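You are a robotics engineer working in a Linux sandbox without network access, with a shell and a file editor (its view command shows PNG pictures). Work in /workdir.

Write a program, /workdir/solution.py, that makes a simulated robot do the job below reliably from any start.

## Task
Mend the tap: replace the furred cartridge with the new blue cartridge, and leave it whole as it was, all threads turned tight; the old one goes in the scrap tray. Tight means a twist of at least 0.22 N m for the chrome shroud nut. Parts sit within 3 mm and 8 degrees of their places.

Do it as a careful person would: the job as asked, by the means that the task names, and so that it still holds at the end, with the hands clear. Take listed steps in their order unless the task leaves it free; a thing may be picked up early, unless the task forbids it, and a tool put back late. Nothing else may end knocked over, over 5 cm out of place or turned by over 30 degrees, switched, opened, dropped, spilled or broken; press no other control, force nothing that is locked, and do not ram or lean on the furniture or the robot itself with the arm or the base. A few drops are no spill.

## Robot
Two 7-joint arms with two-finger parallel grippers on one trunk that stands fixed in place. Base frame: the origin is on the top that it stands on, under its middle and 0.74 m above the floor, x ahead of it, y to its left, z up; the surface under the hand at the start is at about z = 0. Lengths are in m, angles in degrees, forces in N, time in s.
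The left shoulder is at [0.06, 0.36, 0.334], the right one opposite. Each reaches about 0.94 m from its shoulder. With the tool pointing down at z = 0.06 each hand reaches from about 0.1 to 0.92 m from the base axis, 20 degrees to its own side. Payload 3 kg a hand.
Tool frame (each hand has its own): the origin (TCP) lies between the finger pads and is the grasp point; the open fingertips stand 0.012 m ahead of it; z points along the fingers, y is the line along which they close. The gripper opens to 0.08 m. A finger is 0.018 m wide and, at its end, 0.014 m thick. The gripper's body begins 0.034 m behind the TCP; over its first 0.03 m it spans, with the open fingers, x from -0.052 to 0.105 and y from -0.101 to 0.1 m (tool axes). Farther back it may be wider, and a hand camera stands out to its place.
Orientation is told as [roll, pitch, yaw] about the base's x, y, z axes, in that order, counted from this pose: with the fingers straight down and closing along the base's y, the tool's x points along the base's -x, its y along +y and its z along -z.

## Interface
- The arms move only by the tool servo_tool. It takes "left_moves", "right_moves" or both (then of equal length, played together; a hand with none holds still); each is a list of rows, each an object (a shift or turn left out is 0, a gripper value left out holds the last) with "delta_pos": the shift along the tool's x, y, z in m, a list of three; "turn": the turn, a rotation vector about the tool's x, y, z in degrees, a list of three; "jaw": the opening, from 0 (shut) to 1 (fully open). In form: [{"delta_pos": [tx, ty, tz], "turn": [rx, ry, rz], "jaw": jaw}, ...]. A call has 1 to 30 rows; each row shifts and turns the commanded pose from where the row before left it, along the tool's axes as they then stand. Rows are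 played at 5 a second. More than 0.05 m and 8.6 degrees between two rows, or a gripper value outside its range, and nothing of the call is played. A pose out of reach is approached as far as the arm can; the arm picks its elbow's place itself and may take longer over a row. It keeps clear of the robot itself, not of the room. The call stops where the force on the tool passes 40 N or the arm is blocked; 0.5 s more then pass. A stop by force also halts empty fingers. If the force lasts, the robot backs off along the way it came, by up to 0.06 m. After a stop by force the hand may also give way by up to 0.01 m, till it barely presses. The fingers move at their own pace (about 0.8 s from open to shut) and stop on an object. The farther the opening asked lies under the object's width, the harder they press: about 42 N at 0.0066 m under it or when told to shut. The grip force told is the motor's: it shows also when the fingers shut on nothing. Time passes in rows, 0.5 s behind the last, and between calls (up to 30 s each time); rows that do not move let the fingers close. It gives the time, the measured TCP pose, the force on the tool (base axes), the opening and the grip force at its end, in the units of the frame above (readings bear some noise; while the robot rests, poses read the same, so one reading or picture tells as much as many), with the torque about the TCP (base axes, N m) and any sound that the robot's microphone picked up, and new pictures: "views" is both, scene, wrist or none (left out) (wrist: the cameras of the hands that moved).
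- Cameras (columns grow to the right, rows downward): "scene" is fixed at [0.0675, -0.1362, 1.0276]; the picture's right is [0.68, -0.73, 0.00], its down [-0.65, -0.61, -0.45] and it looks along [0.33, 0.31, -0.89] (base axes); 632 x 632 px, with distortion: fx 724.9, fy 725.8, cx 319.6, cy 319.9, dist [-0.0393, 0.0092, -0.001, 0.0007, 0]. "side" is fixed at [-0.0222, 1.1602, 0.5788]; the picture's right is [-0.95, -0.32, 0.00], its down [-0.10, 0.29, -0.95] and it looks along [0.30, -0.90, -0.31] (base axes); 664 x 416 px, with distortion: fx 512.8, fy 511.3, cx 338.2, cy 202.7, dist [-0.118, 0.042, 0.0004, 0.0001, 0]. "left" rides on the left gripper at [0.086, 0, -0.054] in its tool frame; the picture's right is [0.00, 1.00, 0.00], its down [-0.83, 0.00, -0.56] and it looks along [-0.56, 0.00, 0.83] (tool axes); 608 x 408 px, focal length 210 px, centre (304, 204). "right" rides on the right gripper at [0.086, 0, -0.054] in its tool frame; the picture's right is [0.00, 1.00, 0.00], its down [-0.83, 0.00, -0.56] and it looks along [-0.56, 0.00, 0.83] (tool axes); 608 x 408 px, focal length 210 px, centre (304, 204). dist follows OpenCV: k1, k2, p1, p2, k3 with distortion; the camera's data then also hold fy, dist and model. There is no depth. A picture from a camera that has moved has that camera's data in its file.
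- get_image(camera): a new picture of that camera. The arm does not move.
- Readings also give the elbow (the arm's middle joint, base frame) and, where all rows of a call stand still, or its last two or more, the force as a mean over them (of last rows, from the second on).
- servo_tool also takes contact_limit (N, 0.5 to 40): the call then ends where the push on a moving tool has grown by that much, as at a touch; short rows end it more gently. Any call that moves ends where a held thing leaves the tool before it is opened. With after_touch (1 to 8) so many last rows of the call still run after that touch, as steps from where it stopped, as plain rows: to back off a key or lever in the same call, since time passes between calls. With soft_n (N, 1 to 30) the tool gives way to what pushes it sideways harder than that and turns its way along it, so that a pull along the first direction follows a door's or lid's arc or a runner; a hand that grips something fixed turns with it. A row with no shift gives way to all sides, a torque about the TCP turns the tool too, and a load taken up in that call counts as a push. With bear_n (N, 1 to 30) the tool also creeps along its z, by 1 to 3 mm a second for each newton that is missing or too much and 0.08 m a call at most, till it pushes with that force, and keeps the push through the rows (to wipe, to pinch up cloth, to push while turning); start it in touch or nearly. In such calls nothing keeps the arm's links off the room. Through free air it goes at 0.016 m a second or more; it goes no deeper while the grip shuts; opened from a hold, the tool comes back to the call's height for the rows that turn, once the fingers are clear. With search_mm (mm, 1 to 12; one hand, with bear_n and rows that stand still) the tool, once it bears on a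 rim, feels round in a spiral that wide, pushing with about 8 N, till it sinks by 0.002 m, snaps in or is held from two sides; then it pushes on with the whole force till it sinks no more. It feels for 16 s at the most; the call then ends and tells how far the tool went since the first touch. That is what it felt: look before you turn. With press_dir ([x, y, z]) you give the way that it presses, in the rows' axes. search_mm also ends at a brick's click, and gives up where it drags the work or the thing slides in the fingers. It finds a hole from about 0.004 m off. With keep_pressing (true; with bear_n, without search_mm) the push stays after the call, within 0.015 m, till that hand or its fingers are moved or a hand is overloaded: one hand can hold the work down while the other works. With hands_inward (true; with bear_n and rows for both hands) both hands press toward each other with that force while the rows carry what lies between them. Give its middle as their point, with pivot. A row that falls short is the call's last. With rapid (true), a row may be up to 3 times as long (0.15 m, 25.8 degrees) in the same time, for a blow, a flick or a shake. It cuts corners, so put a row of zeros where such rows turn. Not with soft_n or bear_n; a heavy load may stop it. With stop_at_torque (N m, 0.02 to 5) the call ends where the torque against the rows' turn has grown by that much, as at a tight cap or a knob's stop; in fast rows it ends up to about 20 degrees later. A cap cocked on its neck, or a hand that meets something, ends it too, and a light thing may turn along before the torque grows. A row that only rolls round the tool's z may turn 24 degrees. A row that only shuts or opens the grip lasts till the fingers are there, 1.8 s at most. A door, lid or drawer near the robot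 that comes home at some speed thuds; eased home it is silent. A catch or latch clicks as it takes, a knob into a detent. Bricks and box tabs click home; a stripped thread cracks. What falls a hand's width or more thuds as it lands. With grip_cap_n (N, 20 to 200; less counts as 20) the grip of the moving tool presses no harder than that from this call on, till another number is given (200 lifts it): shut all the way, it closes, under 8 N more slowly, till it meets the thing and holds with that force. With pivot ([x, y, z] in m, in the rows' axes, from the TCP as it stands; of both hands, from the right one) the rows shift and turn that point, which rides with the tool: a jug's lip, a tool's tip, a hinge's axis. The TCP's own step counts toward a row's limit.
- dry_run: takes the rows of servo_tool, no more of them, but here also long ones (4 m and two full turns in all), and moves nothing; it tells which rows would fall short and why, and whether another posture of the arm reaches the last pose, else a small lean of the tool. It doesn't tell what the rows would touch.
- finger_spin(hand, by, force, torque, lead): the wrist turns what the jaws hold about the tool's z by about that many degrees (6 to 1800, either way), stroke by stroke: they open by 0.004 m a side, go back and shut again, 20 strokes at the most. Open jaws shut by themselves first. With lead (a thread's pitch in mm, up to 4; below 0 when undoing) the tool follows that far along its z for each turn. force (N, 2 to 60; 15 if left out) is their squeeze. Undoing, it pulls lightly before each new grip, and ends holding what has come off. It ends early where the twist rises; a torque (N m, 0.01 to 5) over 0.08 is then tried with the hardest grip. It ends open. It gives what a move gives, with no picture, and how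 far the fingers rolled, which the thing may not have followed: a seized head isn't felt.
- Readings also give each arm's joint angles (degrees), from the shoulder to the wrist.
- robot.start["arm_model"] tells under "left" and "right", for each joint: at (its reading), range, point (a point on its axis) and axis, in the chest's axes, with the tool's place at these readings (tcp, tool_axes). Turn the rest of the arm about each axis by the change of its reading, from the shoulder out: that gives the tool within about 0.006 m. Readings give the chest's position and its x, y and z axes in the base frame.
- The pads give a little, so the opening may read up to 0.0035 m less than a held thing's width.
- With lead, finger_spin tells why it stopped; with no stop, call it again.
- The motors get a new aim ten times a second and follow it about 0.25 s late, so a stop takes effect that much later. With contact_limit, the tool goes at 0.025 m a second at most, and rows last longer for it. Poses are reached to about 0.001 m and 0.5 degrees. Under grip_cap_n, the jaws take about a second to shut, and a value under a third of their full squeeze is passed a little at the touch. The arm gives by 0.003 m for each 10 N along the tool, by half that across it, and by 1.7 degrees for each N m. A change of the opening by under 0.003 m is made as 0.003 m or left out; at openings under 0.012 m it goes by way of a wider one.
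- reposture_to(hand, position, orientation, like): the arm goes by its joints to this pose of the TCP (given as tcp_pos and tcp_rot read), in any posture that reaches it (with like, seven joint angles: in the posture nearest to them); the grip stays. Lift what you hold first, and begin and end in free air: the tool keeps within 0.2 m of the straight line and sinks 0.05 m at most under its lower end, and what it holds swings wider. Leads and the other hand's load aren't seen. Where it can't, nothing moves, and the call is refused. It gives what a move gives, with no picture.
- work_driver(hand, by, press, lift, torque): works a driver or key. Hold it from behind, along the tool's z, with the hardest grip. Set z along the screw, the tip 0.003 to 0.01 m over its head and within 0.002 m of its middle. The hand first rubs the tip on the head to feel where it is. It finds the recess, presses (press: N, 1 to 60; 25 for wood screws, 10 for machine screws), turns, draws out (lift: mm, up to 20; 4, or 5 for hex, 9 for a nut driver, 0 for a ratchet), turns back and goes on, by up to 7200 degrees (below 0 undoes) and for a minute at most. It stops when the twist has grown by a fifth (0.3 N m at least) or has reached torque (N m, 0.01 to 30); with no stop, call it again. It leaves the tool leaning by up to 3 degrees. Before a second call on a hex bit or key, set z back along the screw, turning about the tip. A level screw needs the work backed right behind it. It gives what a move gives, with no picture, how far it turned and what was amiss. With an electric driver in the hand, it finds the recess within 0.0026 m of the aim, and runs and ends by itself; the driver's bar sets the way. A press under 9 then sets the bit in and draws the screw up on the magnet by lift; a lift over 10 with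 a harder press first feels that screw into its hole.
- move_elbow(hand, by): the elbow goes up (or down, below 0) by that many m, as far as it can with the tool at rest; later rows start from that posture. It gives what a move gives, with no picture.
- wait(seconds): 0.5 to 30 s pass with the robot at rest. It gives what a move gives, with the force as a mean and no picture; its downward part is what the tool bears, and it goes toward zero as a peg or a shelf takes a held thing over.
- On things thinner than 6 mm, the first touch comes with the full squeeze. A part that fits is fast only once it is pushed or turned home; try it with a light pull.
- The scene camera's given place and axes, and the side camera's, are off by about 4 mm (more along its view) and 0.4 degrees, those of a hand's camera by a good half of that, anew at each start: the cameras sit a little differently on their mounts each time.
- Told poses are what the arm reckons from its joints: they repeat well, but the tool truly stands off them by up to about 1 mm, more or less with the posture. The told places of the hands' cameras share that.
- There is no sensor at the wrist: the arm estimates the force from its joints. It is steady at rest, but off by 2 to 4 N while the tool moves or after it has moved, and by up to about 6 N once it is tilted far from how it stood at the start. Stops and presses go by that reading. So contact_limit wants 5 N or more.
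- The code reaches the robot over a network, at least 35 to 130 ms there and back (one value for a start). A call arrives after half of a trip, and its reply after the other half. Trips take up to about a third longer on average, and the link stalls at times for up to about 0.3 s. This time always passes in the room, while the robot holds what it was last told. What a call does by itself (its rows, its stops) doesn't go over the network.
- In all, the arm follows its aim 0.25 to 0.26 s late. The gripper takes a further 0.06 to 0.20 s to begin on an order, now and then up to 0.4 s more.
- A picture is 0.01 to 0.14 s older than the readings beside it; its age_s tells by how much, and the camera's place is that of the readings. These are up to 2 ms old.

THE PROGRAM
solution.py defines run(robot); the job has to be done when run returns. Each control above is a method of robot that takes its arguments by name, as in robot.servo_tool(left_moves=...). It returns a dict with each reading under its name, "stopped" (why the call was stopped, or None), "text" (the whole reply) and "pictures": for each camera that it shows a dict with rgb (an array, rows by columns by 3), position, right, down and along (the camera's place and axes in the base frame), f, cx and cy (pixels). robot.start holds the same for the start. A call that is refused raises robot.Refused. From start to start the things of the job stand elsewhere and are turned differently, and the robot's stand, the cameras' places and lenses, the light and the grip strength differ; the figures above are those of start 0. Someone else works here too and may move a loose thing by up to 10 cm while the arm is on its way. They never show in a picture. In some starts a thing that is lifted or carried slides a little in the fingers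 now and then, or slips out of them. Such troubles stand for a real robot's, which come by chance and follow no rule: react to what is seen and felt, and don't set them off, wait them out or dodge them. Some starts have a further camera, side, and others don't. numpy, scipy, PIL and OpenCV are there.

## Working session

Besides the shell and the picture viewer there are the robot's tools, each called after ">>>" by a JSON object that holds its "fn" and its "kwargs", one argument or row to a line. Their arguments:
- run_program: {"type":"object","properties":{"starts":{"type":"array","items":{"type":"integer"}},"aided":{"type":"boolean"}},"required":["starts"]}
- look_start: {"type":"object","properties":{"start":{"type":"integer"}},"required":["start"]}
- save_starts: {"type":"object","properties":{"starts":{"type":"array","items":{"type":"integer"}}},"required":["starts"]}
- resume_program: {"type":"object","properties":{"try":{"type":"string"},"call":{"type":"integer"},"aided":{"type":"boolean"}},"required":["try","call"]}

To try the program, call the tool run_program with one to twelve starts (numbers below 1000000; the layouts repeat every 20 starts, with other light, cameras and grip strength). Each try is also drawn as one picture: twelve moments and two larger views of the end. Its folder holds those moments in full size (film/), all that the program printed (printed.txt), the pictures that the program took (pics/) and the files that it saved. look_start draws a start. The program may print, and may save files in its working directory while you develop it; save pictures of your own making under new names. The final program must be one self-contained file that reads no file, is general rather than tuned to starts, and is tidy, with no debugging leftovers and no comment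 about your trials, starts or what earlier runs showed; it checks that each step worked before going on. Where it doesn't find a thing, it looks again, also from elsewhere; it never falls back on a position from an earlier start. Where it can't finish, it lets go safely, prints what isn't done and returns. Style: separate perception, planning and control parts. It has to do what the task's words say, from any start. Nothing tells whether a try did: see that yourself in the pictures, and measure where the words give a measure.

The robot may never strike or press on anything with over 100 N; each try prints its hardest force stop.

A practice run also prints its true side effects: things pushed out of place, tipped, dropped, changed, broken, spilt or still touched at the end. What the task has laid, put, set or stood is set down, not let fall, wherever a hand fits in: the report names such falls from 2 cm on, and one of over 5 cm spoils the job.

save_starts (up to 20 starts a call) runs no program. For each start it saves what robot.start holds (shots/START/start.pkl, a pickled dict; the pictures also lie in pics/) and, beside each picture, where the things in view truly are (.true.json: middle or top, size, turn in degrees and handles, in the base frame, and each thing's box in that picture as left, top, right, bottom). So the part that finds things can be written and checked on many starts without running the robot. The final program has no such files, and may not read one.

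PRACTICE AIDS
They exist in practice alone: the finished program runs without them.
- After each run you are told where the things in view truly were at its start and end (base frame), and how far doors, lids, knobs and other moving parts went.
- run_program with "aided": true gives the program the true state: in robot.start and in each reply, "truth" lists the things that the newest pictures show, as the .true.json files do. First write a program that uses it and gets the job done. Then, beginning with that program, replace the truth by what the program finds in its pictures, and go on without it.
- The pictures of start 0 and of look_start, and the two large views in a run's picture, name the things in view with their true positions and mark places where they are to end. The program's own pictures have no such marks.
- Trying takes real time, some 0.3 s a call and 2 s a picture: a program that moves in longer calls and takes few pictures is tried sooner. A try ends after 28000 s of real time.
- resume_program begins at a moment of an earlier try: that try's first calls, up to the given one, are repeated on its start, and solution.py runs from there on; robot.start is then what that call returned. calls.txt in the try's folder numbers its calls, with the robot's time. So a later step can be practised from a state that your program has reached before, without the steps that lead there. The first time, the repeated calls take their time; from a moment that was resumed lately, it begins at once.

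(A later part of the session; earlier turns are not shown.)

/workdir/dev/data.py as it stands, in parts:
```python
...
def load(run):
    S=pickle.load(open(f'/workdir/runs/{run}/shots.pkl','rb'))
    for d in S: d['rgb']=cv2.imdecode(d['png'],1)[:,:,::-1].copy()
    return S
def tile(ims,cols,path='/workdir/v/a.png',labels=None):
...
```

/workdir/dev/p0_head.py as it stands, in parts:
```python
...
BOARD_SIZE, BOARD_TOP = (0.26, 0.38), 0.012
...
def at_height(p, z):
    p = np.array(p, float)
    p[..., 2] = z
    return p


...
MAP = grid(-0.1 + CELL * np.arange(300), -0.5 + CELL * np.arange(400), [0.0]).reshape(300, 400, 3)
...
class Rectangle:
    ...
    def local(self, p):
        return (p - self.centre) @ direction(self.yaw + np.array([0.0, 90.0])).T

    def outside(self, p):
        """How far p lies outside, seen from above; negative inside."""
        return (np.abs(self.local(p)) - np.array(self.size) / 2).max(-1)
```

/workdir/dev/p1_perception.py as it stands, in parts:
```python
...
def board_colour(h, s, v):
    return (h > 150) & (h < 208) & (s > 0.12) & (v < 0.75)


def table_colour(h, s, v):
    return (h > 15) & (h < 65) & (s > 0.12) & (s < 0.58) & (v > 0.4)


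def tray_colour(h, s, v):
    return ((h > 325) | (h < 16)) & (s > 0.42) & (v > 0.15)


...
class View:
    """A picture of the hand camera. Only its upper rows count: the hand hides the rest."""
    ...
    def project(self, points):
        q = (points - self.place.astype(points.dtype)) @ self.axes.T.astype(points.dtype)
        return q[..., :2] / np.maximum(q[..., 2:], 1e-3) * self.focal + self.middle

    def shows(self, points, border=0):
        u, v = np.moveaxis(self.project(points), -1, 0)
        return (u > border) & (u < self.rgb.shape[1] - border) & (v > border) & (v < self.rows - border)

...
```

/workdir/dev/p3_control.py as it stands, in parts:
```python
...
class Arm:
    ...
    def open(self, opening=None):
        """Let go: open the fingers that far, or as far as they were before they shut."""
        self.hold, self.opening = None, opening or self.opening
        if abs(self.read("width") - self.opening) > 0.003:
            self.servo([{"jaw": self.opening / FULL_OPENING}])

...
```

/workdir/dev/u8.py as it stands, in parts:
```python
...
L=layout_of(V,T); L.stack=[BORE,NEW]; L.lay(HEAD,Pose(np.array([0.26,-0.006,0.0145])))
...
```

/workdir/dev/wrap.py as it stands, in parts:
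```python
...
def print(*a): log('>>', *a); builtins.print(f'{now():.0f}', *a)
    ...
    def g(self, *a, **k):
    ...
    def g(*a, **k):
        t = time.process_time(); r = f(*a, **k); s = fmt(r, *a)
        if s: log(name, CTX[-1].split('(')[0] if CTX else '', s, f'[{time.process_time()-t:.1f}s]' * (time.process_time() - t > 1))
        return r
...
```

```bash
cd /workdir/dev; cat off.py; cat wrap.py; cat lg.sh res.sh mk.sh; ls ../runs | tail -14; ls ../runs/042_start49 ../runs/042_start49/pics | head -40; ls ../shots | wc -l
```

```text
from data import *
exec(open('/workdir/dev/p0_head.py').read()+open('/workdir/dev/p1_perception.py').read()+open('/workdir/dev/p2_planning.py').read())
import time,itertools
np.set_printoptions(precision=2,suppress=True,linewidth=200)
NAMES={HEAD:'white tap head',NUT:'chrome shroud nut',OLD:'furred cartridge',NEW:'blue cartridge'}
def groups(run,key,n):
    S=load(run); G=[]
    for tag,g in itertools.groupby(S,key=lambda d:d['tag']):
        g=list(g)
        if key in tag.split('/')[-1]:
            for i in range(0,len(g)-n+1,n):
                T={}
                for d in g[i:i+n]: T.update(d['truth'])
                G.append(([View(d,S[-1]['mount']) for d in g[i:i+n]],T,g[i]['t'],tag))
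    return G
def layout_of(V,T):
    b=find_rectangle(V,board_colour,BOARD_SIZE,BOARD_TOP); t=find_rectangle(V,tray_colour,TRAY_SIZE,0.03)
    x=T['pillar tap body']; tap=at_height(np.array(x['centre'])+0.0275*direction(x['yaw']+90.),0)
    return Layout(b,t,tap,find_plain(V,b),[BORE,OLD])
def crop(v,p,r=40,k=3):
    u,w=np.rint(v.project(np.array(p,float))).astype(int); im=np.pad(v.rgb,((r,r),(r,r),(0,0)))
    u=np.clip(u,0,607); w=np.clip(w,0,407)
    return cv2.resize(im[w:w+2*r,u:u+2*r],None,fx=k,fy=k,interpolation=cv2.INTER_CUBIC).clip(0,255)


# ---------------- dev wrapper ----------------
import pickle, builtins, traceback, time, functools
np.set_printoptions(precision=1, suppress=True, linewidth=200)
LOG = open('log.txt', 'w'); SHOTS = []; TRUTH = {}; CTX = []; F = [None]
NAMES = {HEAD: 'white tap head', NUT: 'chrome shroud nut', OLD: 'furred cartridge', NEW: 'blue cartridge'}
def now(): return F[0].arm.reply['t'] if F[0] else 0
def log(*a): LOG.write(f"{now():6.1f} " + ' ' * len(CTX) + ' '.join(str(x) for x in a) + '\n'); LOG.flush()
def print(*a): log('>>', *a); builtins.print(f'{now():.0f}', *a)
def err(part, pose):
    x = TRUTH.get(NAMES.get(part))
    s = f"{part.name} at {pose.centre*1000} lean {pose.lean:.0f} score {pose.score:.2f}"
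    return s + (f" err {(pose.centre - x['centre'])*1000} tilt {x['tilt']}" if x else '')
def show(x):
    if isinstance(x, Part): return x.name
    if isinstance(x, Hold): return x.part.name
    if isinstance(x, Stance): return f"<{x.at*1000} y{x.yaw:.0f} t{x.tilt:.0f}>"
    if isinstance(x, (float, np.floating)): return f'{x:.4f}'
    if isinstance(x, (bool, np.bool_, int)): return str(x)
    return '.'
def trace(cls, name, pre=False, post=True):
    f = getattr(cls, name)
    def g(self, *a, **k):
        head = name + '(' + ','.join(show(x) for x in a) + ')'
        if pre: log(head)
        CTX.append(head)
        try: r = f(self, *a, **k)
        finally: CTX.pop()
        if post:
            A = F[0].arm
            log(head, '->', show(r), show(A.stance), 'w', round(float(A.read('width')) * 1000, 1), 'F', A.read('contact_force'), 'Tz', A.read('wrist_torque')[2])
        return r
    setattr(cls, name, g)
for n in 'take_off scrap put_on tighten press_head look_over rearrange rake recover set_down seat unscrew take_loose take_from_tap'.split(): trace(Fitter, n, True, False)
for n in 'survey sight_tap sight_tray examine examine_tap locate clings get_bearings'.split(): trace(Lookout, n, False, False)
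for n in 'touch_top wring'.split(): trace(Fitter, n)
for n in 'feel_down shut_on roll rock'.split(): trace(Arm, n)
def spy(name, fmt):
    f = globals()[name]
    def g(*a, **k):
        t = time.process_time(); r = f(*a, **k); s = fmt(r, *a)
        if s: log(name, CTX[-1].split('(')[0] if CTX else '', s, f'[{time.process_time()-t:.1f}s]' * (time.process_time() - t > 1))
        return r
    globals()[name] = g
def tap_err(p):
    x = TRUTH.get('pillar tap body')
    return (p - np.array(x['centre']) - 0.0275 * direction(x['yaw'] + 90.))[:2] * 1000 if x else ''
spy('fit_on_tap', lambda r, part, views, *a: len(views) > 1 and (err(part, r) if part is not BORE else f'bore {r.score:.2f} err {tap_err(r.centre)}'))
spy('fit_loose', lambda r, part, *a: (not CTX or 'examine(' not in CTX[-1] or part.name in CTX[-1] or r[0].score > 0.25) and err(part, r[0]) + ' next ' + str([(round(x.lean), round(x.score, 2)) for x in r[1:3]]))
spy('fit_again', lambda r, part, *a: err(part, r))
spy('fit_askew', lambda r, part, v, p: 0 < p.score < r.score - 0.05 and err(part, r))
spy('fit_perched', lambda r, part, *a: err(part, r))
spy('fit_slide', lambda r, part, v, c: f"{r:.4f} true {c[2] - TRUTH[NAMES[part]]['centre'][2] if NAMES[part] in TRUTH else ''}")
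spy('lobe_yaw', lambda r, *a: f"{a[0].name} err {wrap(r - TRUTH.get(NAMES[a[0]], {}).get('yaw', 0) - 180 / a[0].lobes, 360 / a[0].lobes)}")
spy('calibrate', lambda r, *a: f"{r[0]*1000} err {tap_err(r[1])}")
spy('find_rectangle', lambda r, v, c, size, h: 'None' if r is None else size == TRAY_SIZE and 'scrap tray' in TRUTH and f"tray err {(r.centre - TRUTH['scrap tray']['centre'])[:2]*1000} {wrap(r.yaw - TRUTH['scrap tray']['yaw'], 180):.0f}")
GOALS = ['']
_reaches = Arm.reaches
def reaches(self, goals, heights): GOALS[0] = ''.join(show(g) for g in [self.aim] + goals); return _reaches(self, goals, heights)
Arm.reaches = reaches
class Proxy:
    def __init__(s, robot): s.r = robot; s.start = robot.start; s.Refused = robot.Refused; s.no = 0
    def __getattr__(s, k): return getattr(s.r, k)
    def get_image(s, camera):
        r = s.r.get_image(camera=camera); p = r['pictures'][camera]; A = F[0].arm
        T = {x['name']: x for x in r.get('truth') or []}; TRUTH.update(T)
        d = {k: v for k, v in p.items() if k != 'rgb'}
        d.update(png=cv2.imencode('.webp', p['rgb'][:, :, ::-1], [cv2.IMWRITE_WEBP_QUALITY, 97])[1], tag='/'.join(CTX), tcp=A.stance.at, rot=A.axes, truth=T, t=now(), mount=F[0].lookout.mount)
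        d['q'] = A.read('joint angles'); SHOTS.append(d); return r
    def reposture_to(s, **k):
        q = F[0].arm.read('joint angles'); r = s.r.reposture_to(**k); log('reposture', q, '->', np.array(r['right_joint angles']), r['stopped']); return r
    def dry_run(s, **k):
        r = s.r.dry_run(**k)
        if 'every row is in reach' not in r['text']: log('dry', GOALS[0], r['text'][28:130].replace('\n', ' '))
        return r
    def servo_tool(s, **k):
        r = s.r.servo_tool(**k)
        n = [x[:130] for x in r['text'].split('\n') if not x.startswith(('left_', 'right_', 'chest', 't:', 'stops so')) and 'joints allow' not in x and not ('as much as was asked' in x and k.get('contact_limit') != 10)]
        if n and not (k.get('contact_limit') == 6 and len(n) == 1 and r['stopped'] and 'left the' not in r['text']): log('note', np.array(r['right_tcp_pos']) * 1000, n)
        return r
FAULTS = {}
def run(robot):
    try:
        F[0] = Fitter(Proxy(robot))
        if 'inject' in globals(): inject(F[0])
        F[0].mend()
    except SystemError: pass
    except Exception: builtins.print(traceback.format_exc()[-900:]); log(traceback.format_exc())
    finally:
        pickle.dump(SHOTS, open('shots.pkl', 'wb')); log('pictures', len(SHOTS), 'cpu', round(time.process_time()))
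#!/bin/bash
# lg.sh run t0 t1
awk -v a=$2 -v b=$3 '$1>=a && $1<=b' /workdir/runs/$1/log.txt | grep -v "roll(\|fit_again survey\|tray err\|lobe_yaw\|recover()" | awk '/ dry /{n++; if(n%8!=1) next} {print}' | sed -E 's/ +/ /g; s/\[ /[/g; s/ next .*//; s/ Tz .*//; s/shroud nut/NUT/g; s/blue cartridge/NEW/g; s/furred cartridge/OLD/g' | cut -c1-${4:-150}
#!/bin/bash
# res.sh run tapx tapy "stack" first_step [extra]: builds a program that goes on from the middle of a run
cd /workdir/dev
M=$(python3 -c "import pickle;print(pickle.load(open('/workdir/runs/$1/shots.pkl','rb'))[-1]['mount'].round(6).tolist())")
cat > x8.py <<E2
_attempt = Fitter.attempt; _n = [0]
def attempt(self, step):
    _n[0] += 1
    if _n[0] == 1:
        K = self.lookout; K.mount = np.array($M); self.first_lobe = 0.0
        self.arm.opening = float(self.arm.read('width')); self.arm.rise(SURVEY_HEIGHT)
        views = K.look_at(np.array([$2 - 0.03, $3 + 0.095, 0.012]), SURVEY_HEIGHT, (-105, -15, 75))
        board = find_rectangle(views, board_colour, BOARD_SIZE, BOARD_TOP)
        K.layout = Layout(board, find_rectangle(views, tray_colour, TRAY_SIZE, 0.03), np.array([$2, $3, 0.0]), find_plain(views, board), [$4])
        $6
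    return _n[0] <= $5 or _attempt(self, step)
Fitter.attempt = attempt
E2
./mk.sh wrap.py x8.py
#!/bin/bash
# mk.sh [extra files]: builds ../solution.py
cd /workdir/dev
{ cat p0_head.py; echo; cat p1_perception.py; echo; cat p2_planning.py; echo; cat p3_control.py; for f in "$@"; do cat $f; done; } > ../solution.py
python3 -c "import ast;ast.parse(open('/workdir/solution.py').read())" && wc -l ../solution.py
040_start29
041_start29
042_start40
042_start41
042_start42
042_start44
042_start46
042_start47
042_start48
042_start49
042_start50
042_start55
042_start56
042_start57
../runs/042_start49:
calls.txt
film
film.png
log.txt
pics
printed.txt
shots.pkl
solution.py

../runs/042_start49/pics:
000_left.json
000_left.png
000_right.json
000_right.png
000_scene.json
000_scene.png
000_side.json
000_side.png
007_right.json
007_right.png
011_right.json
011_right.png
015_right.json
015_right.png
020_right.json
020_right.png
024_right.json
024_right.png
028_right.json
028_right.png
034_right.json
034_right.png
037_right.json
037_right.png
041_right.json
041_right.png
046_right.json
046_right.png
050_right.json
20
```

```bash
cd /workdir/dev; cat data.py; head -30 ../runs/042_start49/log.txt; cat > /tmp/a.py <<'E'
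from off import *
S=load('042_start49')
V=[View(d,np.zeros(6)) for d in S[:3]]
ims=[v.rgb for v in V]
for v in V:
    m=np.dstack([tray_colour(*np.moveaxis(v.hsv,-1,0)),table_colour(*np.moveaxis(v.hsv,-1,0)),board_colour(*np.moveaxis(v.hsv,-1,0))])*255.
    ims.append(m)
tile(ims,3,'a')
E
PYTHONPATH=. python3 /tmp/a.py
```

```text
import pickle,cv2,numpy as np,glob
def load(run):
    S=pickle.load(open(f'/workdir/runs/{run}/shots.pkl','rb'))
    for d in S: d['rgb']=cv2.imdecode(d['png'],1)[:,:,::-1].copy()
    return S
def tile(ims,cols,path='/workdir/v/a.png',labels=None):
    h=max(i.shape[0] for i in ims); w=max(i.shape[1] for i in ims)
    rows=(len(ims)+cols-1)//cols; M=np.zeros((rows*h,cols*w,3),np.uint8)
    for k,i in enumerate(ims):
        if i.ndim==2: i=np.dstack([i]*3)
        i=np.ascontiguousarray(i).astype(np.uint8)
        if labels: cv2.putText(i,str(labels[k]),(3,12),0,0.42,(255,255,0),1)
        M[k//cols*h:k//cols*h+i.shape[0],k%cols*w:k%cols*w+i.shape[1]]=i
    cv2.imwrite(path,M[:,:,::-1])
  21.1   find_rectangle survey None 
  21.1   find_rectangle survey tray err [-1.5 -1.2] 1 
  21.1 >> Trying again: the board and the tray aren't both to be seen.
  21.1 recover()
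  34.8   find_rectangle survey None 
  34.8   find_rectangle survey tray err [-1.7 -0.3] 0 
  34.8 >> Trying again: the board and the tray aren't both to be seen.
  34.8 recover()
  49.5   find_rectangle survey None 
  49.5   find_rectangle survey tray err [-1.3 -1.9] 1 
  49.5 >> Trying again: the board and the tray aren't both to be seen.
  49.5 recover()
  63.4   find_rectangle survey None 
  63.4   find_rectangle survey tray err [-1.2 -1.3] 1 
  63.4 >> Trying again: the board and the tray aren't both to be seen.
  63.4 recover()
  75.8   find_rectangle survey None 
  75.8   find_rectangle survey tray err [-1.1 -0.9] 0 
  75.8 >> Trying again: the board and the tray aren't both to be seen.
  75.8 recover()
  89.4   find_rectangle survey None 
  89.4   find_rectangle survey tray err [-1.2  0. ] -1 
  89.4 >> Trying again: the board and the tray aren't both to be seen.
  89.4 recover()
 102.2   find_rectangle survey None 
 102.2   find_rectangle survey tray err [-1.4 -1.7] 0 
 102.2 >> Trying again: the board and the tray aren't both to be seen.
 102.2 recover()
 115.0   find_rectangle survey None 
 115.0   find_rectangle survey tray err [-1.4 -1.3] -1 Traceback (most recent call last):
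  File "/tmp/a.py", line 1, in <module>
    from off import *
  File "/workdir/dev/off.py", line 1, in <module>
    from data import *
  File "/workdir/dev/data.py", line 1, in <module>
    import pickle,cv2,numpy as np,glob
ModuleNotFoundError: No module named 'cv2'
```

```bash
cd /workdir/dev; cat > py <<'E'
#!/bin/bash
cd /workdir/dev; PYTHONPATH=/workdir/dev:$PYTHONPATH exec python3 "$@"
E
chmod +x py; sed -i "s#tile(ims,3,'a')#tile(ims,3)#" /tmp/a.py; ./py /tmp/a.py && echo ok
```

```text
ok
```

View /workdir/v/a.png

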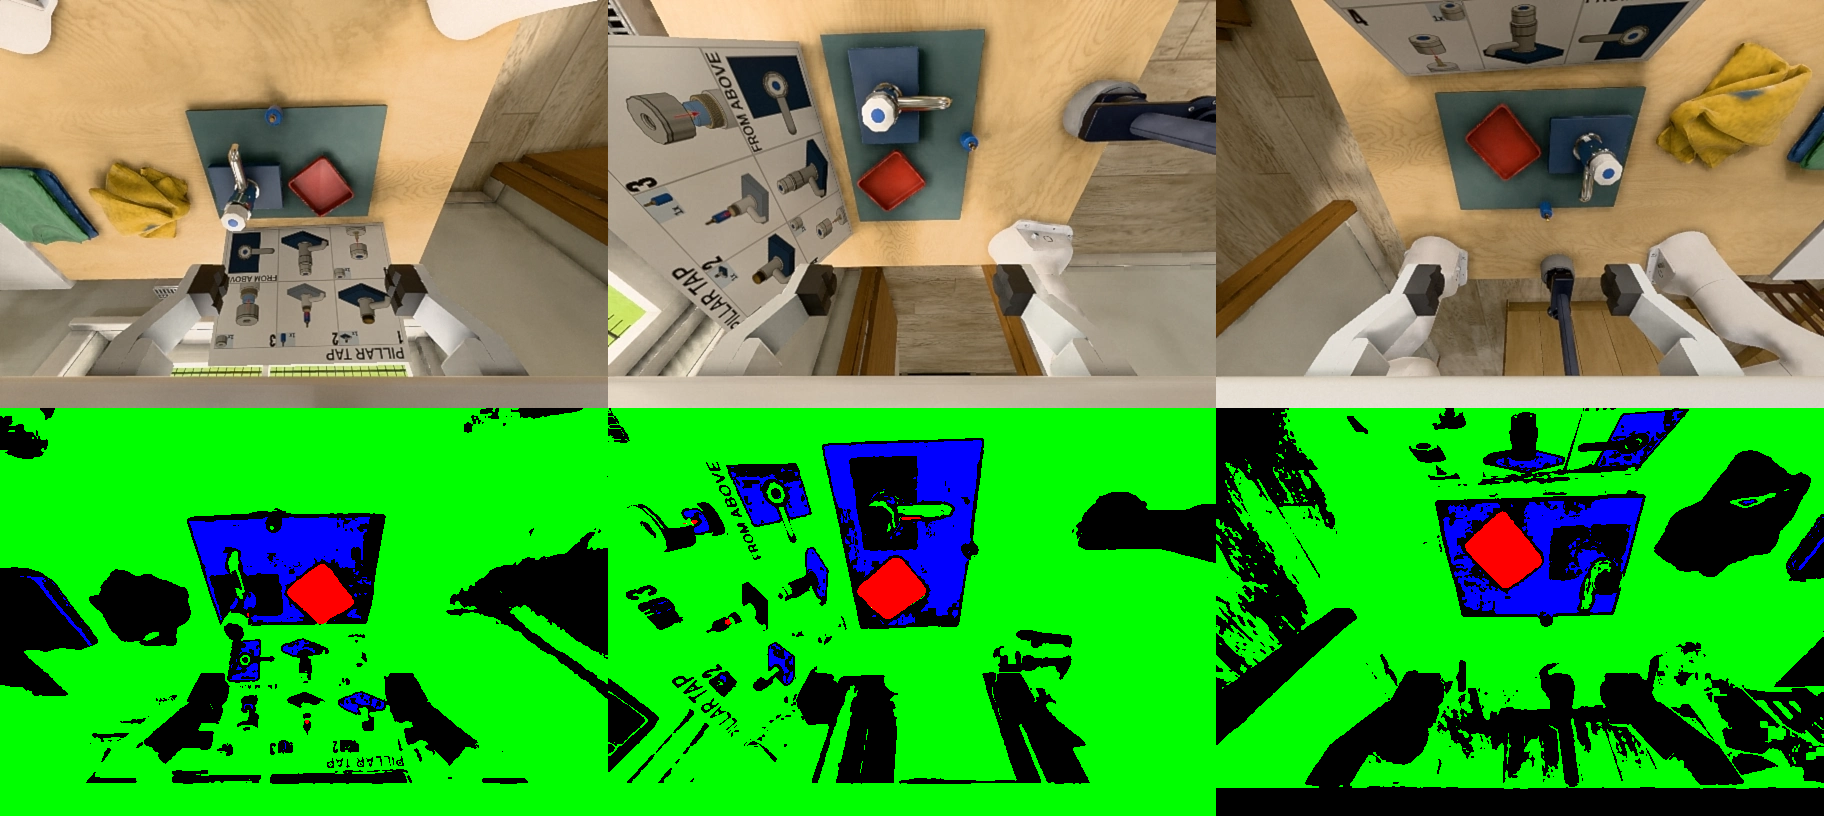

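```bash
cd /workdir/dev; cat > /tmp/a.py <<'E'
from off import *
import os,re
runs={}
for r in sorted(os.listdir('/workdir/runs')):
    if os.path.exists(f'/workdir/runs/{r}/pics/000_right.png') and os.path.exists(f'/workdir/runs/{r}/shots.pkl'):
        runs.setdefault(int(r.split('start')[1]),[]).append(r)
out={}
for s,rs in sorted(runs.items()):
    for r in rs[::-1]:
        try: S=pickle.load(open(f'/workdir/runs/{r}/shots.pkl','rb'))
        except Exception: continue
        if len(S)>3 and 'get_bearings' in S[0].get('tag','') and S[0]['truth'] and S[0]['t']<30:
            out[s]=(r,S); break
print(len(out),list(out))
print([ (k,v['centre'],v.get('size')) for k,v in out[49][1][0]['truth'].items()])
pickle.dump({s:(r,S[:7]) for s,(r,S) in out.items()},open('/workdir/dev/first_views.pkl','wb'))
E
./py /tmp/a.py; ls ../shots/0 ../shots/0/pics
```

```text
21 [11, 23, 25, 29, 32, 33, 34, 38, 39, 40, 41, 42, 44, 46, 47, 48, 49, 50, 55, 56, 57]
../shots/0:
pics
start.pkl

../shots/0/pics:
000_left.json
000_left.png
000_left.true.json
000_right.json
000_right.png
000_right.true.json
000_scene.json
000_scene.png
000_scene.true.json
000_side.json
000_side.png
000_side.true.jsonTraceback (most recent call last):
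  File "/tmp/a.py", line 15, in <module>
    print([ (k,v['centre'],v.get('size')) for k,v in out[49][1][0]['truth'].items()])
               ~^^^^^^^^^^
KeyError: 'centre'
```

>>> {"fn": "save_starts", "kwargs": {
  "starts": [100,101,102,103,104,105,106,107,108,109,110,111,112,113,114,115,116,117,118,119]
}}

```text
shots/100: start.pkl, pics/000_scene.true.json, pics/000_right.true.json, pics/000_left.true.json, pics/000_side.true.json
shots/101: start.pkl, pics/000_scene.true.json, pics/000_right.true.json, pics/000_left.true.json, pics/000_side.true.json
shots/102: start.pkl, pics/000_scene.true.json, pics/000_right.true.json, pics/000_left.true.json, pics/000_side.true.json
shots/103: start.pkl, pics/000_scene.true.json, pics/000_right.true.json, pics/000_left.true.json, pics/000_side.true.json
shots/104: start.pkl, pics/000_scene.true.json, pics/000_right.true.json, pics/000_left.true.json, pics/000_side.true.json
shots/105: start.pkl, pics/000_scene.true.json, pics/000_right.true.json, pics/000_left.true.json, pics/000_side.true.json
shots/106: start.pkl, pics/000_scene.true.json, pics/000_right.true.json, pics/000_left.true.json, pics/000_side.true.json
shots/107: start.pkl, pics/000_scene.true.json, pics/000_right.true.json, pics/000_left.true.json, pics/000_side.true.json
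shots/108: start.pkl, pics/000_scene.true.json, pics/000_right.true.json, pics/000_left.true.json, pics/000_side.true.json
shots/109: start.pkl, pics/000_scene.true.json, pics/000_right.true.json, pics/000_left.true.json, pics/000_side.true.json
shots/110: start.pkl, pics/000_scene.true.json, pics/000_right.true.json, pics/000_left.true.json, pics/000_side.true.json
shots/111: start.pkl, pics/000_scene.true.json, pics/000_right.true.json, pics/000_left.true.json, pics/000_side.true.json
shots/112: start.pkl, pics/000_scene.true.json, pics/000_right.true.json, pics/000_left.true.json, pics/000_side.true.json
shots/113: start.pkl, pics/000_scene.true.json, pics/000_right.true.json, pics/000_left.true.json, pics/000_side.true.json
shots/114: start.pkl, pics/000_scene.true.json, pics/000_right.true.json, pics/000_left.true.json, pics/000_side.true.json
shots/115: start.pkl, pics/000_scene.true.json, pics/000_right.true.json, pics/000_left.true.json, pics/000_side.true.json
shots/116: start.pkl, pics/000_scene.true.json, pics/000_right.true.json, pics/000_left.true.json, pics/000_side.true.json
shots/117: start.pkl, pics/000_scene.true.json, pics/000_right.true.json, pics/000_left.true.json, pics/000_side.true.json
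shots/118: start.pkl, pics/000_scene.true.json, pics/000_right.true.json, pics/000_left.true.json, pics/000_side.true.json
shots/119: start.pkl, pics/000_scene.true.json, pics/000_right.true.json, pics/000_left.true.json, pics/000_side.true.json
```

```bash
cd /workdir/dev; sed -i "s#^print(\[ (k.*#print(out[49][1][0]['truth'])#" /tmp/a.py; ./py /tmp/a.py; cat > /tmp/b.py <<'E'
from off import *
ims=[];L=[]
for s in list(range(20))+list(range(100,120)):
    im=cv2.imread(f'/workdir/shots/{s}/pics/000_right.png')[:,:,::-1]
    ims.append(cv2.resize(im,None,fx=0.4,fy=0.4,interpolation=cv2.INTER_AREA));L.append(s)
tile(ims,8,labels=L)
E
./py /tmp/b.py && echo ok
```

```text
21 [11, 23, 25, 29, 32, 33, 34, 38, 39, 40, 41, 42, 44, 46, 47, 48, 49, 50, 55, 56, 57]
{'blue cartridge': {'name': 'blue cartridge', 'centre': [0.233, 0.045, 0.042], 'size': [0.028, 0.028, 0.06], 'yaw': 122.0, 'tilt': 0, 'foot_top_z': [0.012, 0.072]}, 'chrome shroud nut': {'name': 'chrome shroud nut', 'centre': [0.385, -0.03, 0.104], 'size': [0.05, 0.05, 0.029], 'yaw': -90.0, 'tilt': 0, 'foot_top_z': [0.09, 0.119]}, 'white tap head': {'name': 'white tap head', 'centre': [0.385, -0.03, 0.137], 'size': [0.042, 0.042, 0.029], 'yaw': -90.0, 'tilt': 0, 'foot_top_z': [0.122, 0.151]}, 'scrap': {'name': 'scrap', 'top': [0.391, 0.134, 0.016], 'size': [0.114, 0.094], 'yaw': -142.0}, 'tap parts board': {'name': 'tap parts board', 'centre': [0.355, 0.065, 0.006], 'size': [0.38, 0.26, 0.012], 'yaw': -90.0, 'tilt': 0, 'foot_top_z': [0.0, 0.012]}, 'scrap tray': {'name': 'scrap tray', 'centre': [0.391, 0.134, 0.023], 'size': [0.12, 0.1, 0.022], 'yaw': -142.0, 'tilt': 0, 'foot_top_z': [0.012, 0.034]}, 'pillar tap body': {'name': 'pillar tap body', 'centre': [0.357, -0.03, 0.057], 'size': [0.15, 0.166, 0.09], 'yaw': -90.0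, 'tilt': 0, 'foot_top_z': [0.012, 0.102]}}
ok
```

View /workdir/v/a.png

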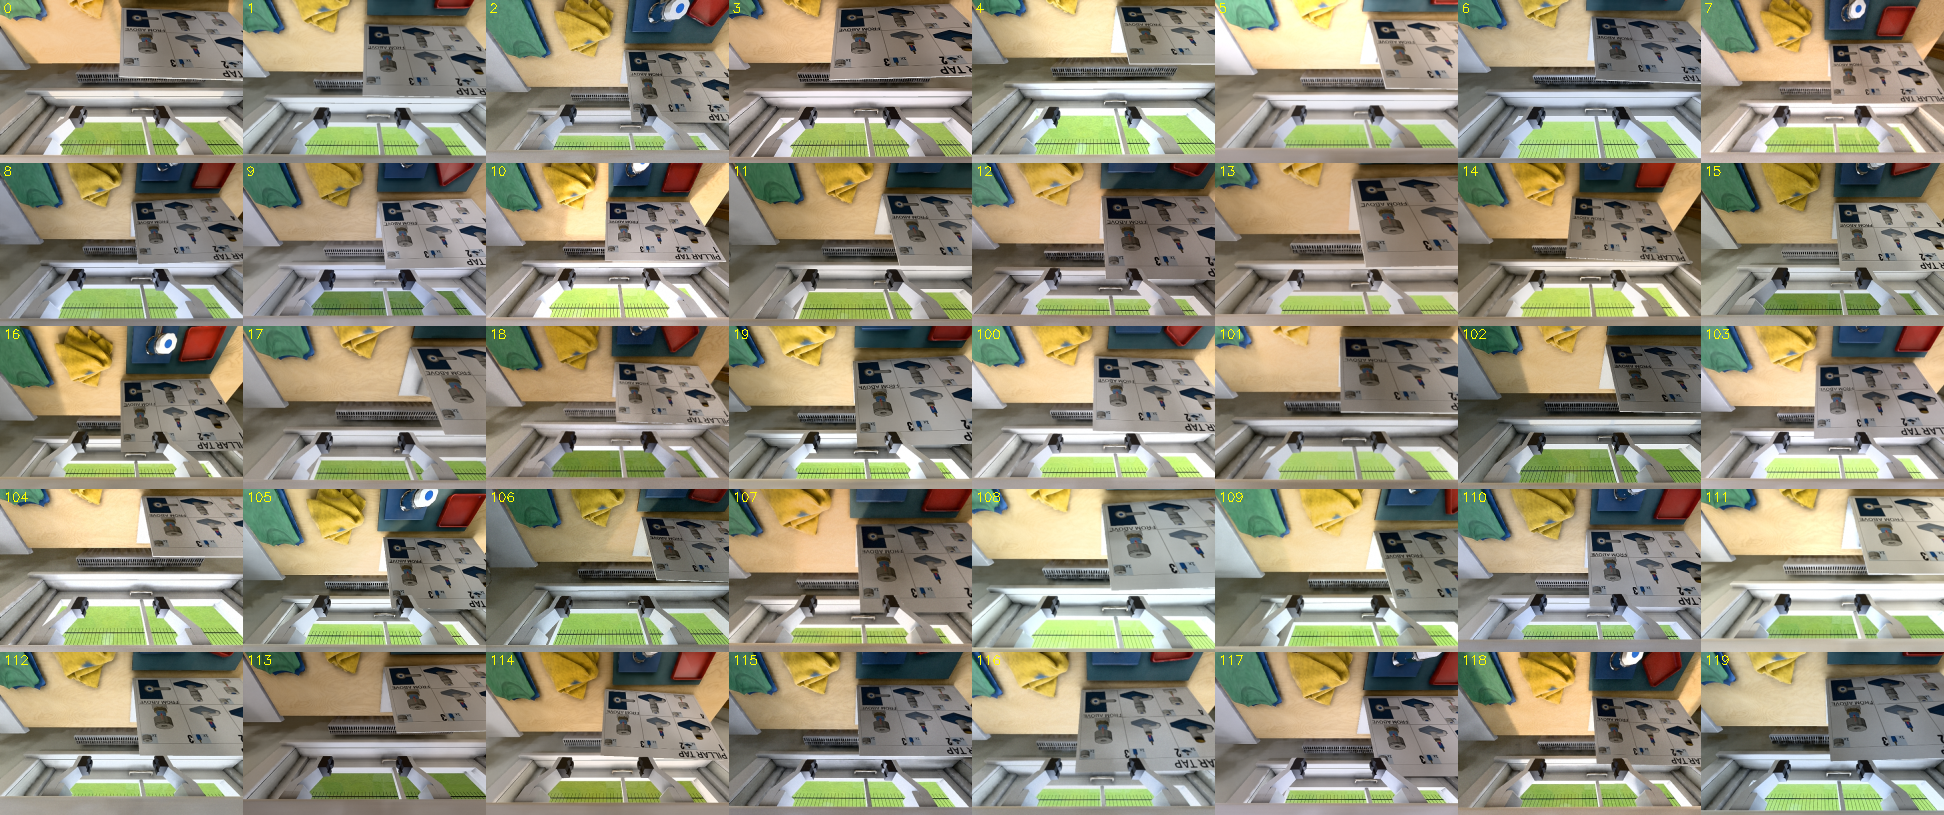

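```bash
cd /workdir/dev; cat > /tmp/b.py <<'E'
from off import *
D=pickle.load(open('first_views.pkl','rb'))
def hsv(c): return cv2.cvtColor(np.float32(c/255)[None,None],cv2.COLOR_RGB2HSV)[0,0]
np.set_printoptions(precision=2,suppress=True,linewidth=200)
for s,(r,S) in D.items():
    T={}
    for d in S: T.update(d['truth'])
    b=T['tap parts board']; board=Rectangle(np.array(b['centre'])*[1,1,0],b['yaw']+90.,BOARD_SIZE)
    for d in S[:3]+S[4:5]:
        d['rgb']=cv2.imdecode(d['png'],1)[:,:,::-1].copy()
        v=View(d,np.zeros(6)); P=MAP.reshape(-1,3); e=board.outside(P)
        def col(P):
            P=P[v.shows(P)]; u=np.rint(v.project(P)).astype(int); return np.median(v.rgb[u[:,1].clip(0,407),u[:,0].clip(0,607)],0)
        tb=col(P[(e>0.01)&(e<0.08)&(board.local(P)[:,0]<0.1)]); bd=col(at_height(P[(e<-0.005)&(e>-0.03)],0.012)); g=np.median(v.rgb[388:404].reshape(-1,3),0)
        print(s,'table',tb.astype(int),(tb/tb[1])[[0,2]],'board',bd.astype(int),(bd/bd[1])[[0,2]],'grip',g.astype(int),(g/g[1])[[0,2]],'b/t',((bd/bd[1])/(tb/tb[1]))[[0,2]],'b/g',((bd/bd[1])/(g/g[1]))[[0,2]], 'hue',int(hsv(bd)[0]))
E
./py /tmp/b.py
```

```text
11 table [165 136  94] [1.21 0.69] board [43 60 62] [0.72 1.03] grip [152 142 133] [1.07 0.94] b/t [0.59 1.5 ] b/g [0.67 1.1 ] hue 186
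11 table [159 131  92] [1.21 0.7 ] board [35 53 54] [0.66 1.02] grip [171 163 159] [1.05 0.98] b/t [0.54 1.45] b/g [0.63 1.04] hue 183
11 table [139 112  75] [1.24 0.67] board [25 43 44] [0.58 1.02] grip [226 221 222] [1.02 1.  ] b/t [0.47 1.53] b/g [0.57 1.02] hue 183
11 table [162 133  92] [1.22 0.69] board [30 48 48] [0.62 1.  ] grip [204 197 196] [1.04 0.99] b/t [0.51 1.45] b/g [0.6  1.01] hue 179
23 table [201 162 113] [1.24 0.7 ] board [72 82 81] [0.88 0.99] grip [166 148 132] [1.12 0.89] b/t [0.71 1.42] b/g [0.78 1.11] hue 173
23 table [228 183 127] [1.25 0.69] board [82 80 80] [1.02 1.  ] grip [221 200 182] [1.11 0.91] b/t [0.82 1.44] b/g [0.93 1.1 ] hue 0
23 table [194 155 105] [1.25 0.68] board [65 72 72] [0.9 1. ] grip [251 241 233] [1.04 0.97] b/t [0.72 1.48] b/g [0.87 1.03] hue 179
23 table [198 158 107] [1.25 0.68] board [68 64 61] [1.06 0.95] grip [245 231 221] [1.06 0.96] b/t [0.85 1.41] b/g [1. 1.] hue 25
25 table [223 194 142] [1.15 0.73] board [ 80 102 106] [0.78 1.04] grip [187 181 167] [1.03 0.92] b/t [0.68 1.42] b/g [0.76 1.13] hue 189
25 table [212 183 132] [1.16 0.72] board [75 93 95] [0.81 1.02] grip [206 205 200] [1.   0.98] b/t [0.7  1.42] b/g [0.8  1.05] hue 186
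25 table [206 178 127] [1.16 0.71] board [70 90 92] [0.78 1.02] grip [254 255 254] [1. 1.] b/t [0.67 1.43] b/g [0.78 1.03] hue 185
25 table [210 181 130] [1.16 0.72] board [68 78 83] [0.87 1.06] grip [250 250 250] [1. 1.] b/t [0.75 1.48] b/g [0.87 1.06] hue 200
29 table [200 172 123] [1.16 0.72] board [63 83 86] [0.76 1.04] grip [165 163 160] [1.01 0.98] b/t [0.65 1.45] b/g [0.75 1.06] hue 187
29 table [188 162 117] [1.16 0.72] board [51 72 76] [0.71 1.06] grip [164 161 153] [1.02 0.95] b/t [0.61 1.46] b/g [0.7  1.11] hue 189
29 table [173 147 105] [1.18 0.71] board [45 67 71] [0.67 1.06] grip [252 254 254] [0.99 1.  ] b/t [0.57 1.48] b/g [0.68 1.06] hue 189
29 table [178 152 109] [1.17 0.72] board [44 65 68] [0.68 1.05] grip [228 228 229] [1. 1.] b/t [0.58 1.46] b/g [0.68 1.04] hue 187
32 table [187 162 120] [1.15 0.74] board [59 80 83] [0.74 1.04] grip [131 127 123] [1.03 0.97] b/t [0.64 1.4 ] b/g [0.71 1.07] hue 187
32 table [184 159 117] [1.16 0.74] board [56 77 81] [0.73 1.05] grip [165 161 159] [1.02 0.99] b/t [0.63 1.43] b/g [0.71 1.07] hue 189
32 table [175 151 110] [1.16 0.73] board [53 73 79] [0.73 1.08] grip [208 214 220] [0.97 1.03] b/t [0.63 1.49] b/g [0.75 1.05] hue 193
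32 table [188 163 118] [1.15 0.72] board [50 74 79] [0.68 1.07] grip [222 226 234] [0.98 1.04] b/t [0.59 1.47] b/g [0.69 1.03] hue 190
33 table [185 165 125] [1.12 0.76] board [55 77 89] [0.71 1.15] grip [159 161 162] [0.99 1.01] b/t [0.63 1.52] b/g [0.72 1.14] hue 200
33 table [181 161 121] [1.12 0.75] board [51 68 75] [0.75 1.1 ] grip [191 198 207] [0.96 1.05] b/t [0.67 1.47] b/g [0.78 1.05] hue 197
33 table [187 167 126] [1.12 0.75] board [54 71 80] [0.76 1.13] grip [231 240 251] [0.96 1.05] b/t [0.68 1.49] b/g [0.79 1.08] hue 200
33 table [174 156 118] [1.12 0.76] board [44 53 62] [0.83 1.17] grip [207 217 234] [0.95 1.08] b/t [0.74 1.55] b/g [0.87 1.08] hue 210
34 table [197 166 121] [1.18 0.73] board [66 81 86] [0.81 1.07] grip [159 155 154] [1.03 0.99] b/t [0.69 1.47] b/g [0.79 1.07] hue 196
34 table [194 164 120] [1.18 0.73] board [62 61 67] [1.02 1.1 ] grip [167 161 157] [1.04 0.98] b/t [0.86 1.5 ] b/g [0.98 1.13] hue 249
34 table [169 143 104] [1.18 0.73] board [56 57 60] [0.98 1.05] grip [200 209 228] [0.96 1.09] b/t [0.83 1.45] b/g [1.03 0.96] hue 225
34 table [190 161 118] [1.18 0.73] board [61 54 60] [1.13 1.11] grip [203 210 230] [0.97 1.1 ] b/t [0.96 1.52] b/g [1.17 1.01] hue 308
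38 table [164 146 118] [1.12 0.81] board [46 69 83] [0.67 1.2 ] grip [140 143 152] [0.98 1.06] b/t [0.59 1.49] b/g [0.68 1.13] hue 202
38 table [162 143 115] [1.13 0.8 ] board [41 64 77] [0.64 1.2 ] grip [146 149 160] [0.98 1.07] b/t [0.57 1.5 ] b/g [0.65 1.12] hue 201
38 table [170 150 121] [1.13 0.81] board [50 75 89] [0.67 1.19] grip [213 228 254] [0.93 1.11] b/t [0.59 1.47] b/g [0.71 1.07] hue 201
38 table [170 151 121] [1.13 0.8 ] board [41 65 80] [0.63 1.23] grip [202 216 249] [0.94 1.15] b/t [0.56 1.54] b/g [0.67 1.07] hue 203
39 table [186 158 115] [1.18 0.73] board [53 73 80] [0.73 1.1 ] grip [188 184 162] [1.02 0.88] b/t [0.62 1.51] b/g [0.71 1.24] hue 195
39 table [173 145 105] [1.19 0.72] board [42 60 68] [0.7  1.13] grip [213 210 212] [1.01 1.01] b/t [0.59 1.57] b/g [0.69 1.12] hue 198
39 table [186 157 114] [1.18 0.73] board [47 65 71] [0.72 1.09] grip [255 255 255] [1. 1.] b/t [0.61 1.5 ] b/g [0.72 1.09] hue 195
39 table [175 146 105] [1.2  0.72] board [47 59 67] [0.8  1.14] grip [237 240 253] [0.99 1.05] b/t [0.66 1.58] b/g [0.81 1.08] hue 204
40 table [186 157 119] [1.18 0.76] board [52 69 80] [0.75 1.16] grip [165 159 162] [1.04 1.02] b/t [0.64 1.53] b/g [0.73 1.14] hue 203
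40 table [175 147 110] [1.19 0.75] board [42 61 69] [0.69 1.13] grip [192 191 206] [1.01 1.08] b/t [0.58 1.51] b/g [0.68 1.05] hue 197
40 table [176 148 114] [1.19 0.77] board [49 69 78] [0.71 1.13] grip [223 225 235] [0.99 1.04] b/t [0.6  1.47] b/g [0.72 1.08] hue 198
40 table [186 156 119] [1.19 0.76] board [50 67 81] [0.75 1.21] grip [234 238 254] [0.98 1.07] b/t [0.63 1.58] b/g [0.76 1.13] hue 207
41 table [217 178 131] [1.22 0.74] board [78 89 93] [0.88 1.04] grip [193 180 178] [1.07 0.99] b/t [0.72 1.42] b/g [0.82 1.06] hue 196
41 table [231 189 140] [1.22 0.74] board [78 83 90] [0.94 1.08] grip [225 212 207] [1.06 0.98] b/t [0.77 1.46] b/g [0.89 1.11] hue 215
41 table [200 164 120] [1.22 0.73] board [69 76 81] [0.91 1.07] grip [255 255 255] [1. 1.] b/t [0.74 1.46] b/g [0.91 1.07] hue 205
41 table [238 195 144] [1.22 0.74] board [87 74 78] [1.18 1.05] grip [255 255 255] [1. 1.] b/t [0.96 1.43] b/g [1.18 1.05] hue 341
42 table [203 182 138] [1.12 0.76] board [63 86 96] [0.73 1.12] grip [148 148 144] [1.   0.97] b/t [0.66 1.47] b/g [0.73 1.15] hue 198
42 table [212 189 143] [1.12 0.76] board [62 87 96] [0.71 1.1 ] grip [189 193 194] [0.98 1.01] b/t [0.64 1.46] b/g [0.73 1.1 ] hue 195
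42 table [190 170 127] [1.12 0.75] board [56 80 89] [0.7  1.11] grip [226 239 250] [0.95 1.05] b/t [0.63 1.49] b/g [0.74 1.06] hue 196
42 table [185 165 123] [1.12 0.75] board [48 73 80] [0.66 1.1 ] grip [215 226 238] [0.95 1.05] b/t [0.59 1.47] b/g [0.69 1.04] hue 193
44 table [183 160 119] [1.14 0.74] board [55 74 80] [0.74 1.08] grip [139 134 127] [1.04 0.95] b/t [0.65 1.45] b/g [0.72 1.14] hue 194
44 table [190 166 122] [1.14 0.73] board [59 77 83] [0.77 1.08] grip [172 171 168] [1.01 0.98] b/t [0.67 1.47] b/g [0.76 1.1 ] hue 195
44 table [187 163 121] [1.15 0.74] board [61 78 87] [0.78 1.12] grip [230 238 246] [0.97 1.03] b/t [0.68 1.5 ] b/g [0.81 1.08] hue 200
44 table [176 153 112] [1.15 0.73] board [50 71 78] [0.7 1.1] grip [192 189 190] [1.02 1.01] b/t [0.61 1.5 ] b/g [0.69 1.09] hue 195
46 table [142 119  86] [1.19 0.72] board [32 50 58] [0.64 1.16] grip [ 96 107  91] [0.9  0.85] b/t [0.54 1.61] b/g [0.71 1.36] hue 198
46 table [153 126  92] [1.21 0.73] board [33 51 57] [0.65 1.12] grip [103  99  93] [1.04 0.94] b/t [0.53 1.53] b/g [0.62 1.19] hue 195
46 table [139 115  84] [1.21 0.73] board [35 52 57] [0.67 1.1 ] grip [133 130 126] [1.02 0.97] b/t [0.56 1.5 ] b/g [0.66 1.13] hue 193
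46 table [143 119  87] [1.2  0.73] board [28 45 51] [0.62 1.13] grip [112 104 106] [1.08 1.02] b/t [0.52 1.55] b/g [0.58 1.11] hue 195
47 table [189 159 119] [1.19 0.75] board [66 82 89] [0.8  1.09] grip [152 143 139] [1.06 0.97] b/t [0.68 1.45] b/g [0.76 1.12] hue 198
47 table [215 181 136] [1.19 0.75] board [73 90 98] [0.81 1.09] grip [210 204 209] [1.03 1.02] b/t [0.68 1.45] b/g [0.79 1.06] hue 199
47 table [192 163 122] [1.18 0.75] board [66 79 88] [0.84 1.11] grip [216 218 227] [0.99 1.04] b/t [0.71 1.49] b/g [0.84 1.07] hue 204
47 table [194 164 122] [1.18 0.74] board [61 67 74] [0.9 1.1] grip [212 212 225] [1.   1.06] b/t [0.76 1.47] b/g [0.9  1.03] hue 210
48 table [196 167 117] [1.17 0.7 ] board [63 81 81] [0.78 1.  ] grip [162 152 142] [1.07 0.93] b/t [0.66 1.43] b/g [0.73 1.07] hue 179
48 table [195 166 115] [1.17 0.69] board [52 69 70] [0.75 1.01] grip [184 172 157] [1.07 0.91] b/t [0.64 1.46] b/g [0.7  1.11] hue 183
48 table [181 154 106] [1.18 0.69] board [52 65 67] [0.81 1.03] grip [255 255 255] [1. 1.] b/t [0.69 1.5 ] b/g [0.81 1.03] hue 188
48 table [174 147 100] [1.18 0.68] board [53 63 63] [0.84 1.  ] grip [250 243 237] [1.03 0.98] b/t [0.71 1.47] b/g [0.82 1.03] hue 179
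49 table [216 174 117] [1.24 0.67] board [76 89 82] [0.85 0.92] grip [147 134 118] [1.1  0.88] b/t [0.69 1.37] b/g [0.78 1.05] hue 147
49 table [221 178 119] [1.24 0.67] board [77 91 84] [0.85 0.92] grip [200 186 167] [1.08 0.9 ] b/t [0.68 1.38] b/g [0.79 1.03] hue 149
49 table [170 136  88] [1.25 0.65] board [56 70 65] [0.8  0.93] grip [224 216 206] [1.04 0.95] b/t [0.64 1.44] b/g [0.77 0.97] hue 158
49 table [210 169 113] [1.24 0.67] board [73 87 81] [0.84 0.93] grip [227 215 200] [1.06 0.93] b/t [0.68 1.39] b/g [0.79 1.  ] hue 154
50 table [242 203 151] [1.19 0.74] board [ 94 108 114] [0.87 1.06] grip [174 166 155] [1.05 0.93] b/t [0.73 1.42] b/g [0.83 1.13] hue 198
50 table [220 183 136] [1.2  0.74] board [75 91 94] [0.82 1.03] grip [176 169 165] [1.04 0.98] b/t [0.69 1.39] b/g [0.79 1.06] hue 189
50 table [172 142 101] [1.21 0.71] board [54 63 67] [0.86 1.06] grip [218 220 227] [0.99 1.03] b/t [0.71 1.5 ] b/g [0.87 1.03] hue 198
50 table [183 156 112] [1.17 0.72] board [66 66 71] [1.   1.08] grip [230 227 231] [1.01 1.02] b/t [0.85 1.5 ] b/g [0.99 1.06] hue 240
55 table [191 171 128] [1.12 0.75] board [61 86 94] [0.71 1.09] grip [163 161 155] [1.01 0.96] b/t [0.64 1.46] b/g [0.7  1.14] hue 194
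55 table [198 176 132] [1.12 0.75] board [50 75 83] [0.67 1.11] grip [211 205 196] [1.03 0.96] b/t [0.59 1.48] b/g [0.65 1.16] hue 194
55 table [148 130  94] [1.14 0.72] board [29 53 61] [0.55 1.15] grip [237 244 251] [0.97 1.03] b/t [0.48 1.59] b/g [0.56 1.12] hue 195
55 table [207 179 129] [1.16 0.72] board [43 68 78] [0.63 1.15] grip [246 252 254] [0.98 1.01] b/t [0.55 1.59] b/g [0.65 1.14] hue 197
56 table [232 199 146] [1.17 0.73] board [ 92 113 116] [0.81 1.03] grip [182 169 157] [1.08 0.93] b/t [0.7 1.4] b/g [0.76 1.11] hue 187
56 table [248 210 153] [1.18 0.73] board [ 87 107 111] [0.81 1.04] grip [254 247 229] [1.03 0.93] b/t [0.69 1.42] b/g [0.79 1.12] hue 190
56 table [211 179 127] [1.18 0.71] board [67 89 90] [0.75 1.01] grip [255 255 255] [1. 1.] b/t [0.64 1.43] b/g [0.75 1.01] hue 182
56 table [243 208 152] [1.17 0.73] board [ 80  99 105] [0.81 1.06] grip [255 255 255] [1. 1.] b/t [0.69 1.45] b/g [0.81 1.06] hue 194
57 table [205 177 129] [1.16 0.73] board [66 87 90] [0.76 1.03] grip [141 136 130] [1.04 0.96] b/t [0.66 1.42] b/g [0.73 1.08] hue 187
57 table [201 174 125] [1.16 0.72] board [62 80 83] [0.77 1.04] grip [183 180 180] [1.02 1.  ] b/t [0.67 1.44] b/g [0.76 1.04] hue 188
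57 table [173 147 103] [1.18 0.7 ] board [40 61 62] [0.66 1.02] grip [244 250 255] [0.98 1.02] b/t [0.56 1.45] b/g [0.67 1.  ] hue 182
57 table [206 176 126] [1.17 0.71] board [55 68 71] [0.81 1.04] grip [238 240 247] [0.99 1.03] b/t [0.69 1.46] b/g [0.82 1.01] hue 191
```

```bash
cd /workdir/dev; cat > /tmp/b.py <<'E'
from off import *
D=pickle.load(open('first_views.pkl','rb'))
ims=[]
for s in (23,34,41,46):
    for d in D[s][1][:3]+D[s][1][4:5]:
        ims.append(cv2.resize(cv2.imdecode(d['png'],1)[:260,:,::-1],None,fx=0.8,fy=0.8))
tile(ims,4)
E
./py /tmp/b.py && echo ok
```

```text
ok
```

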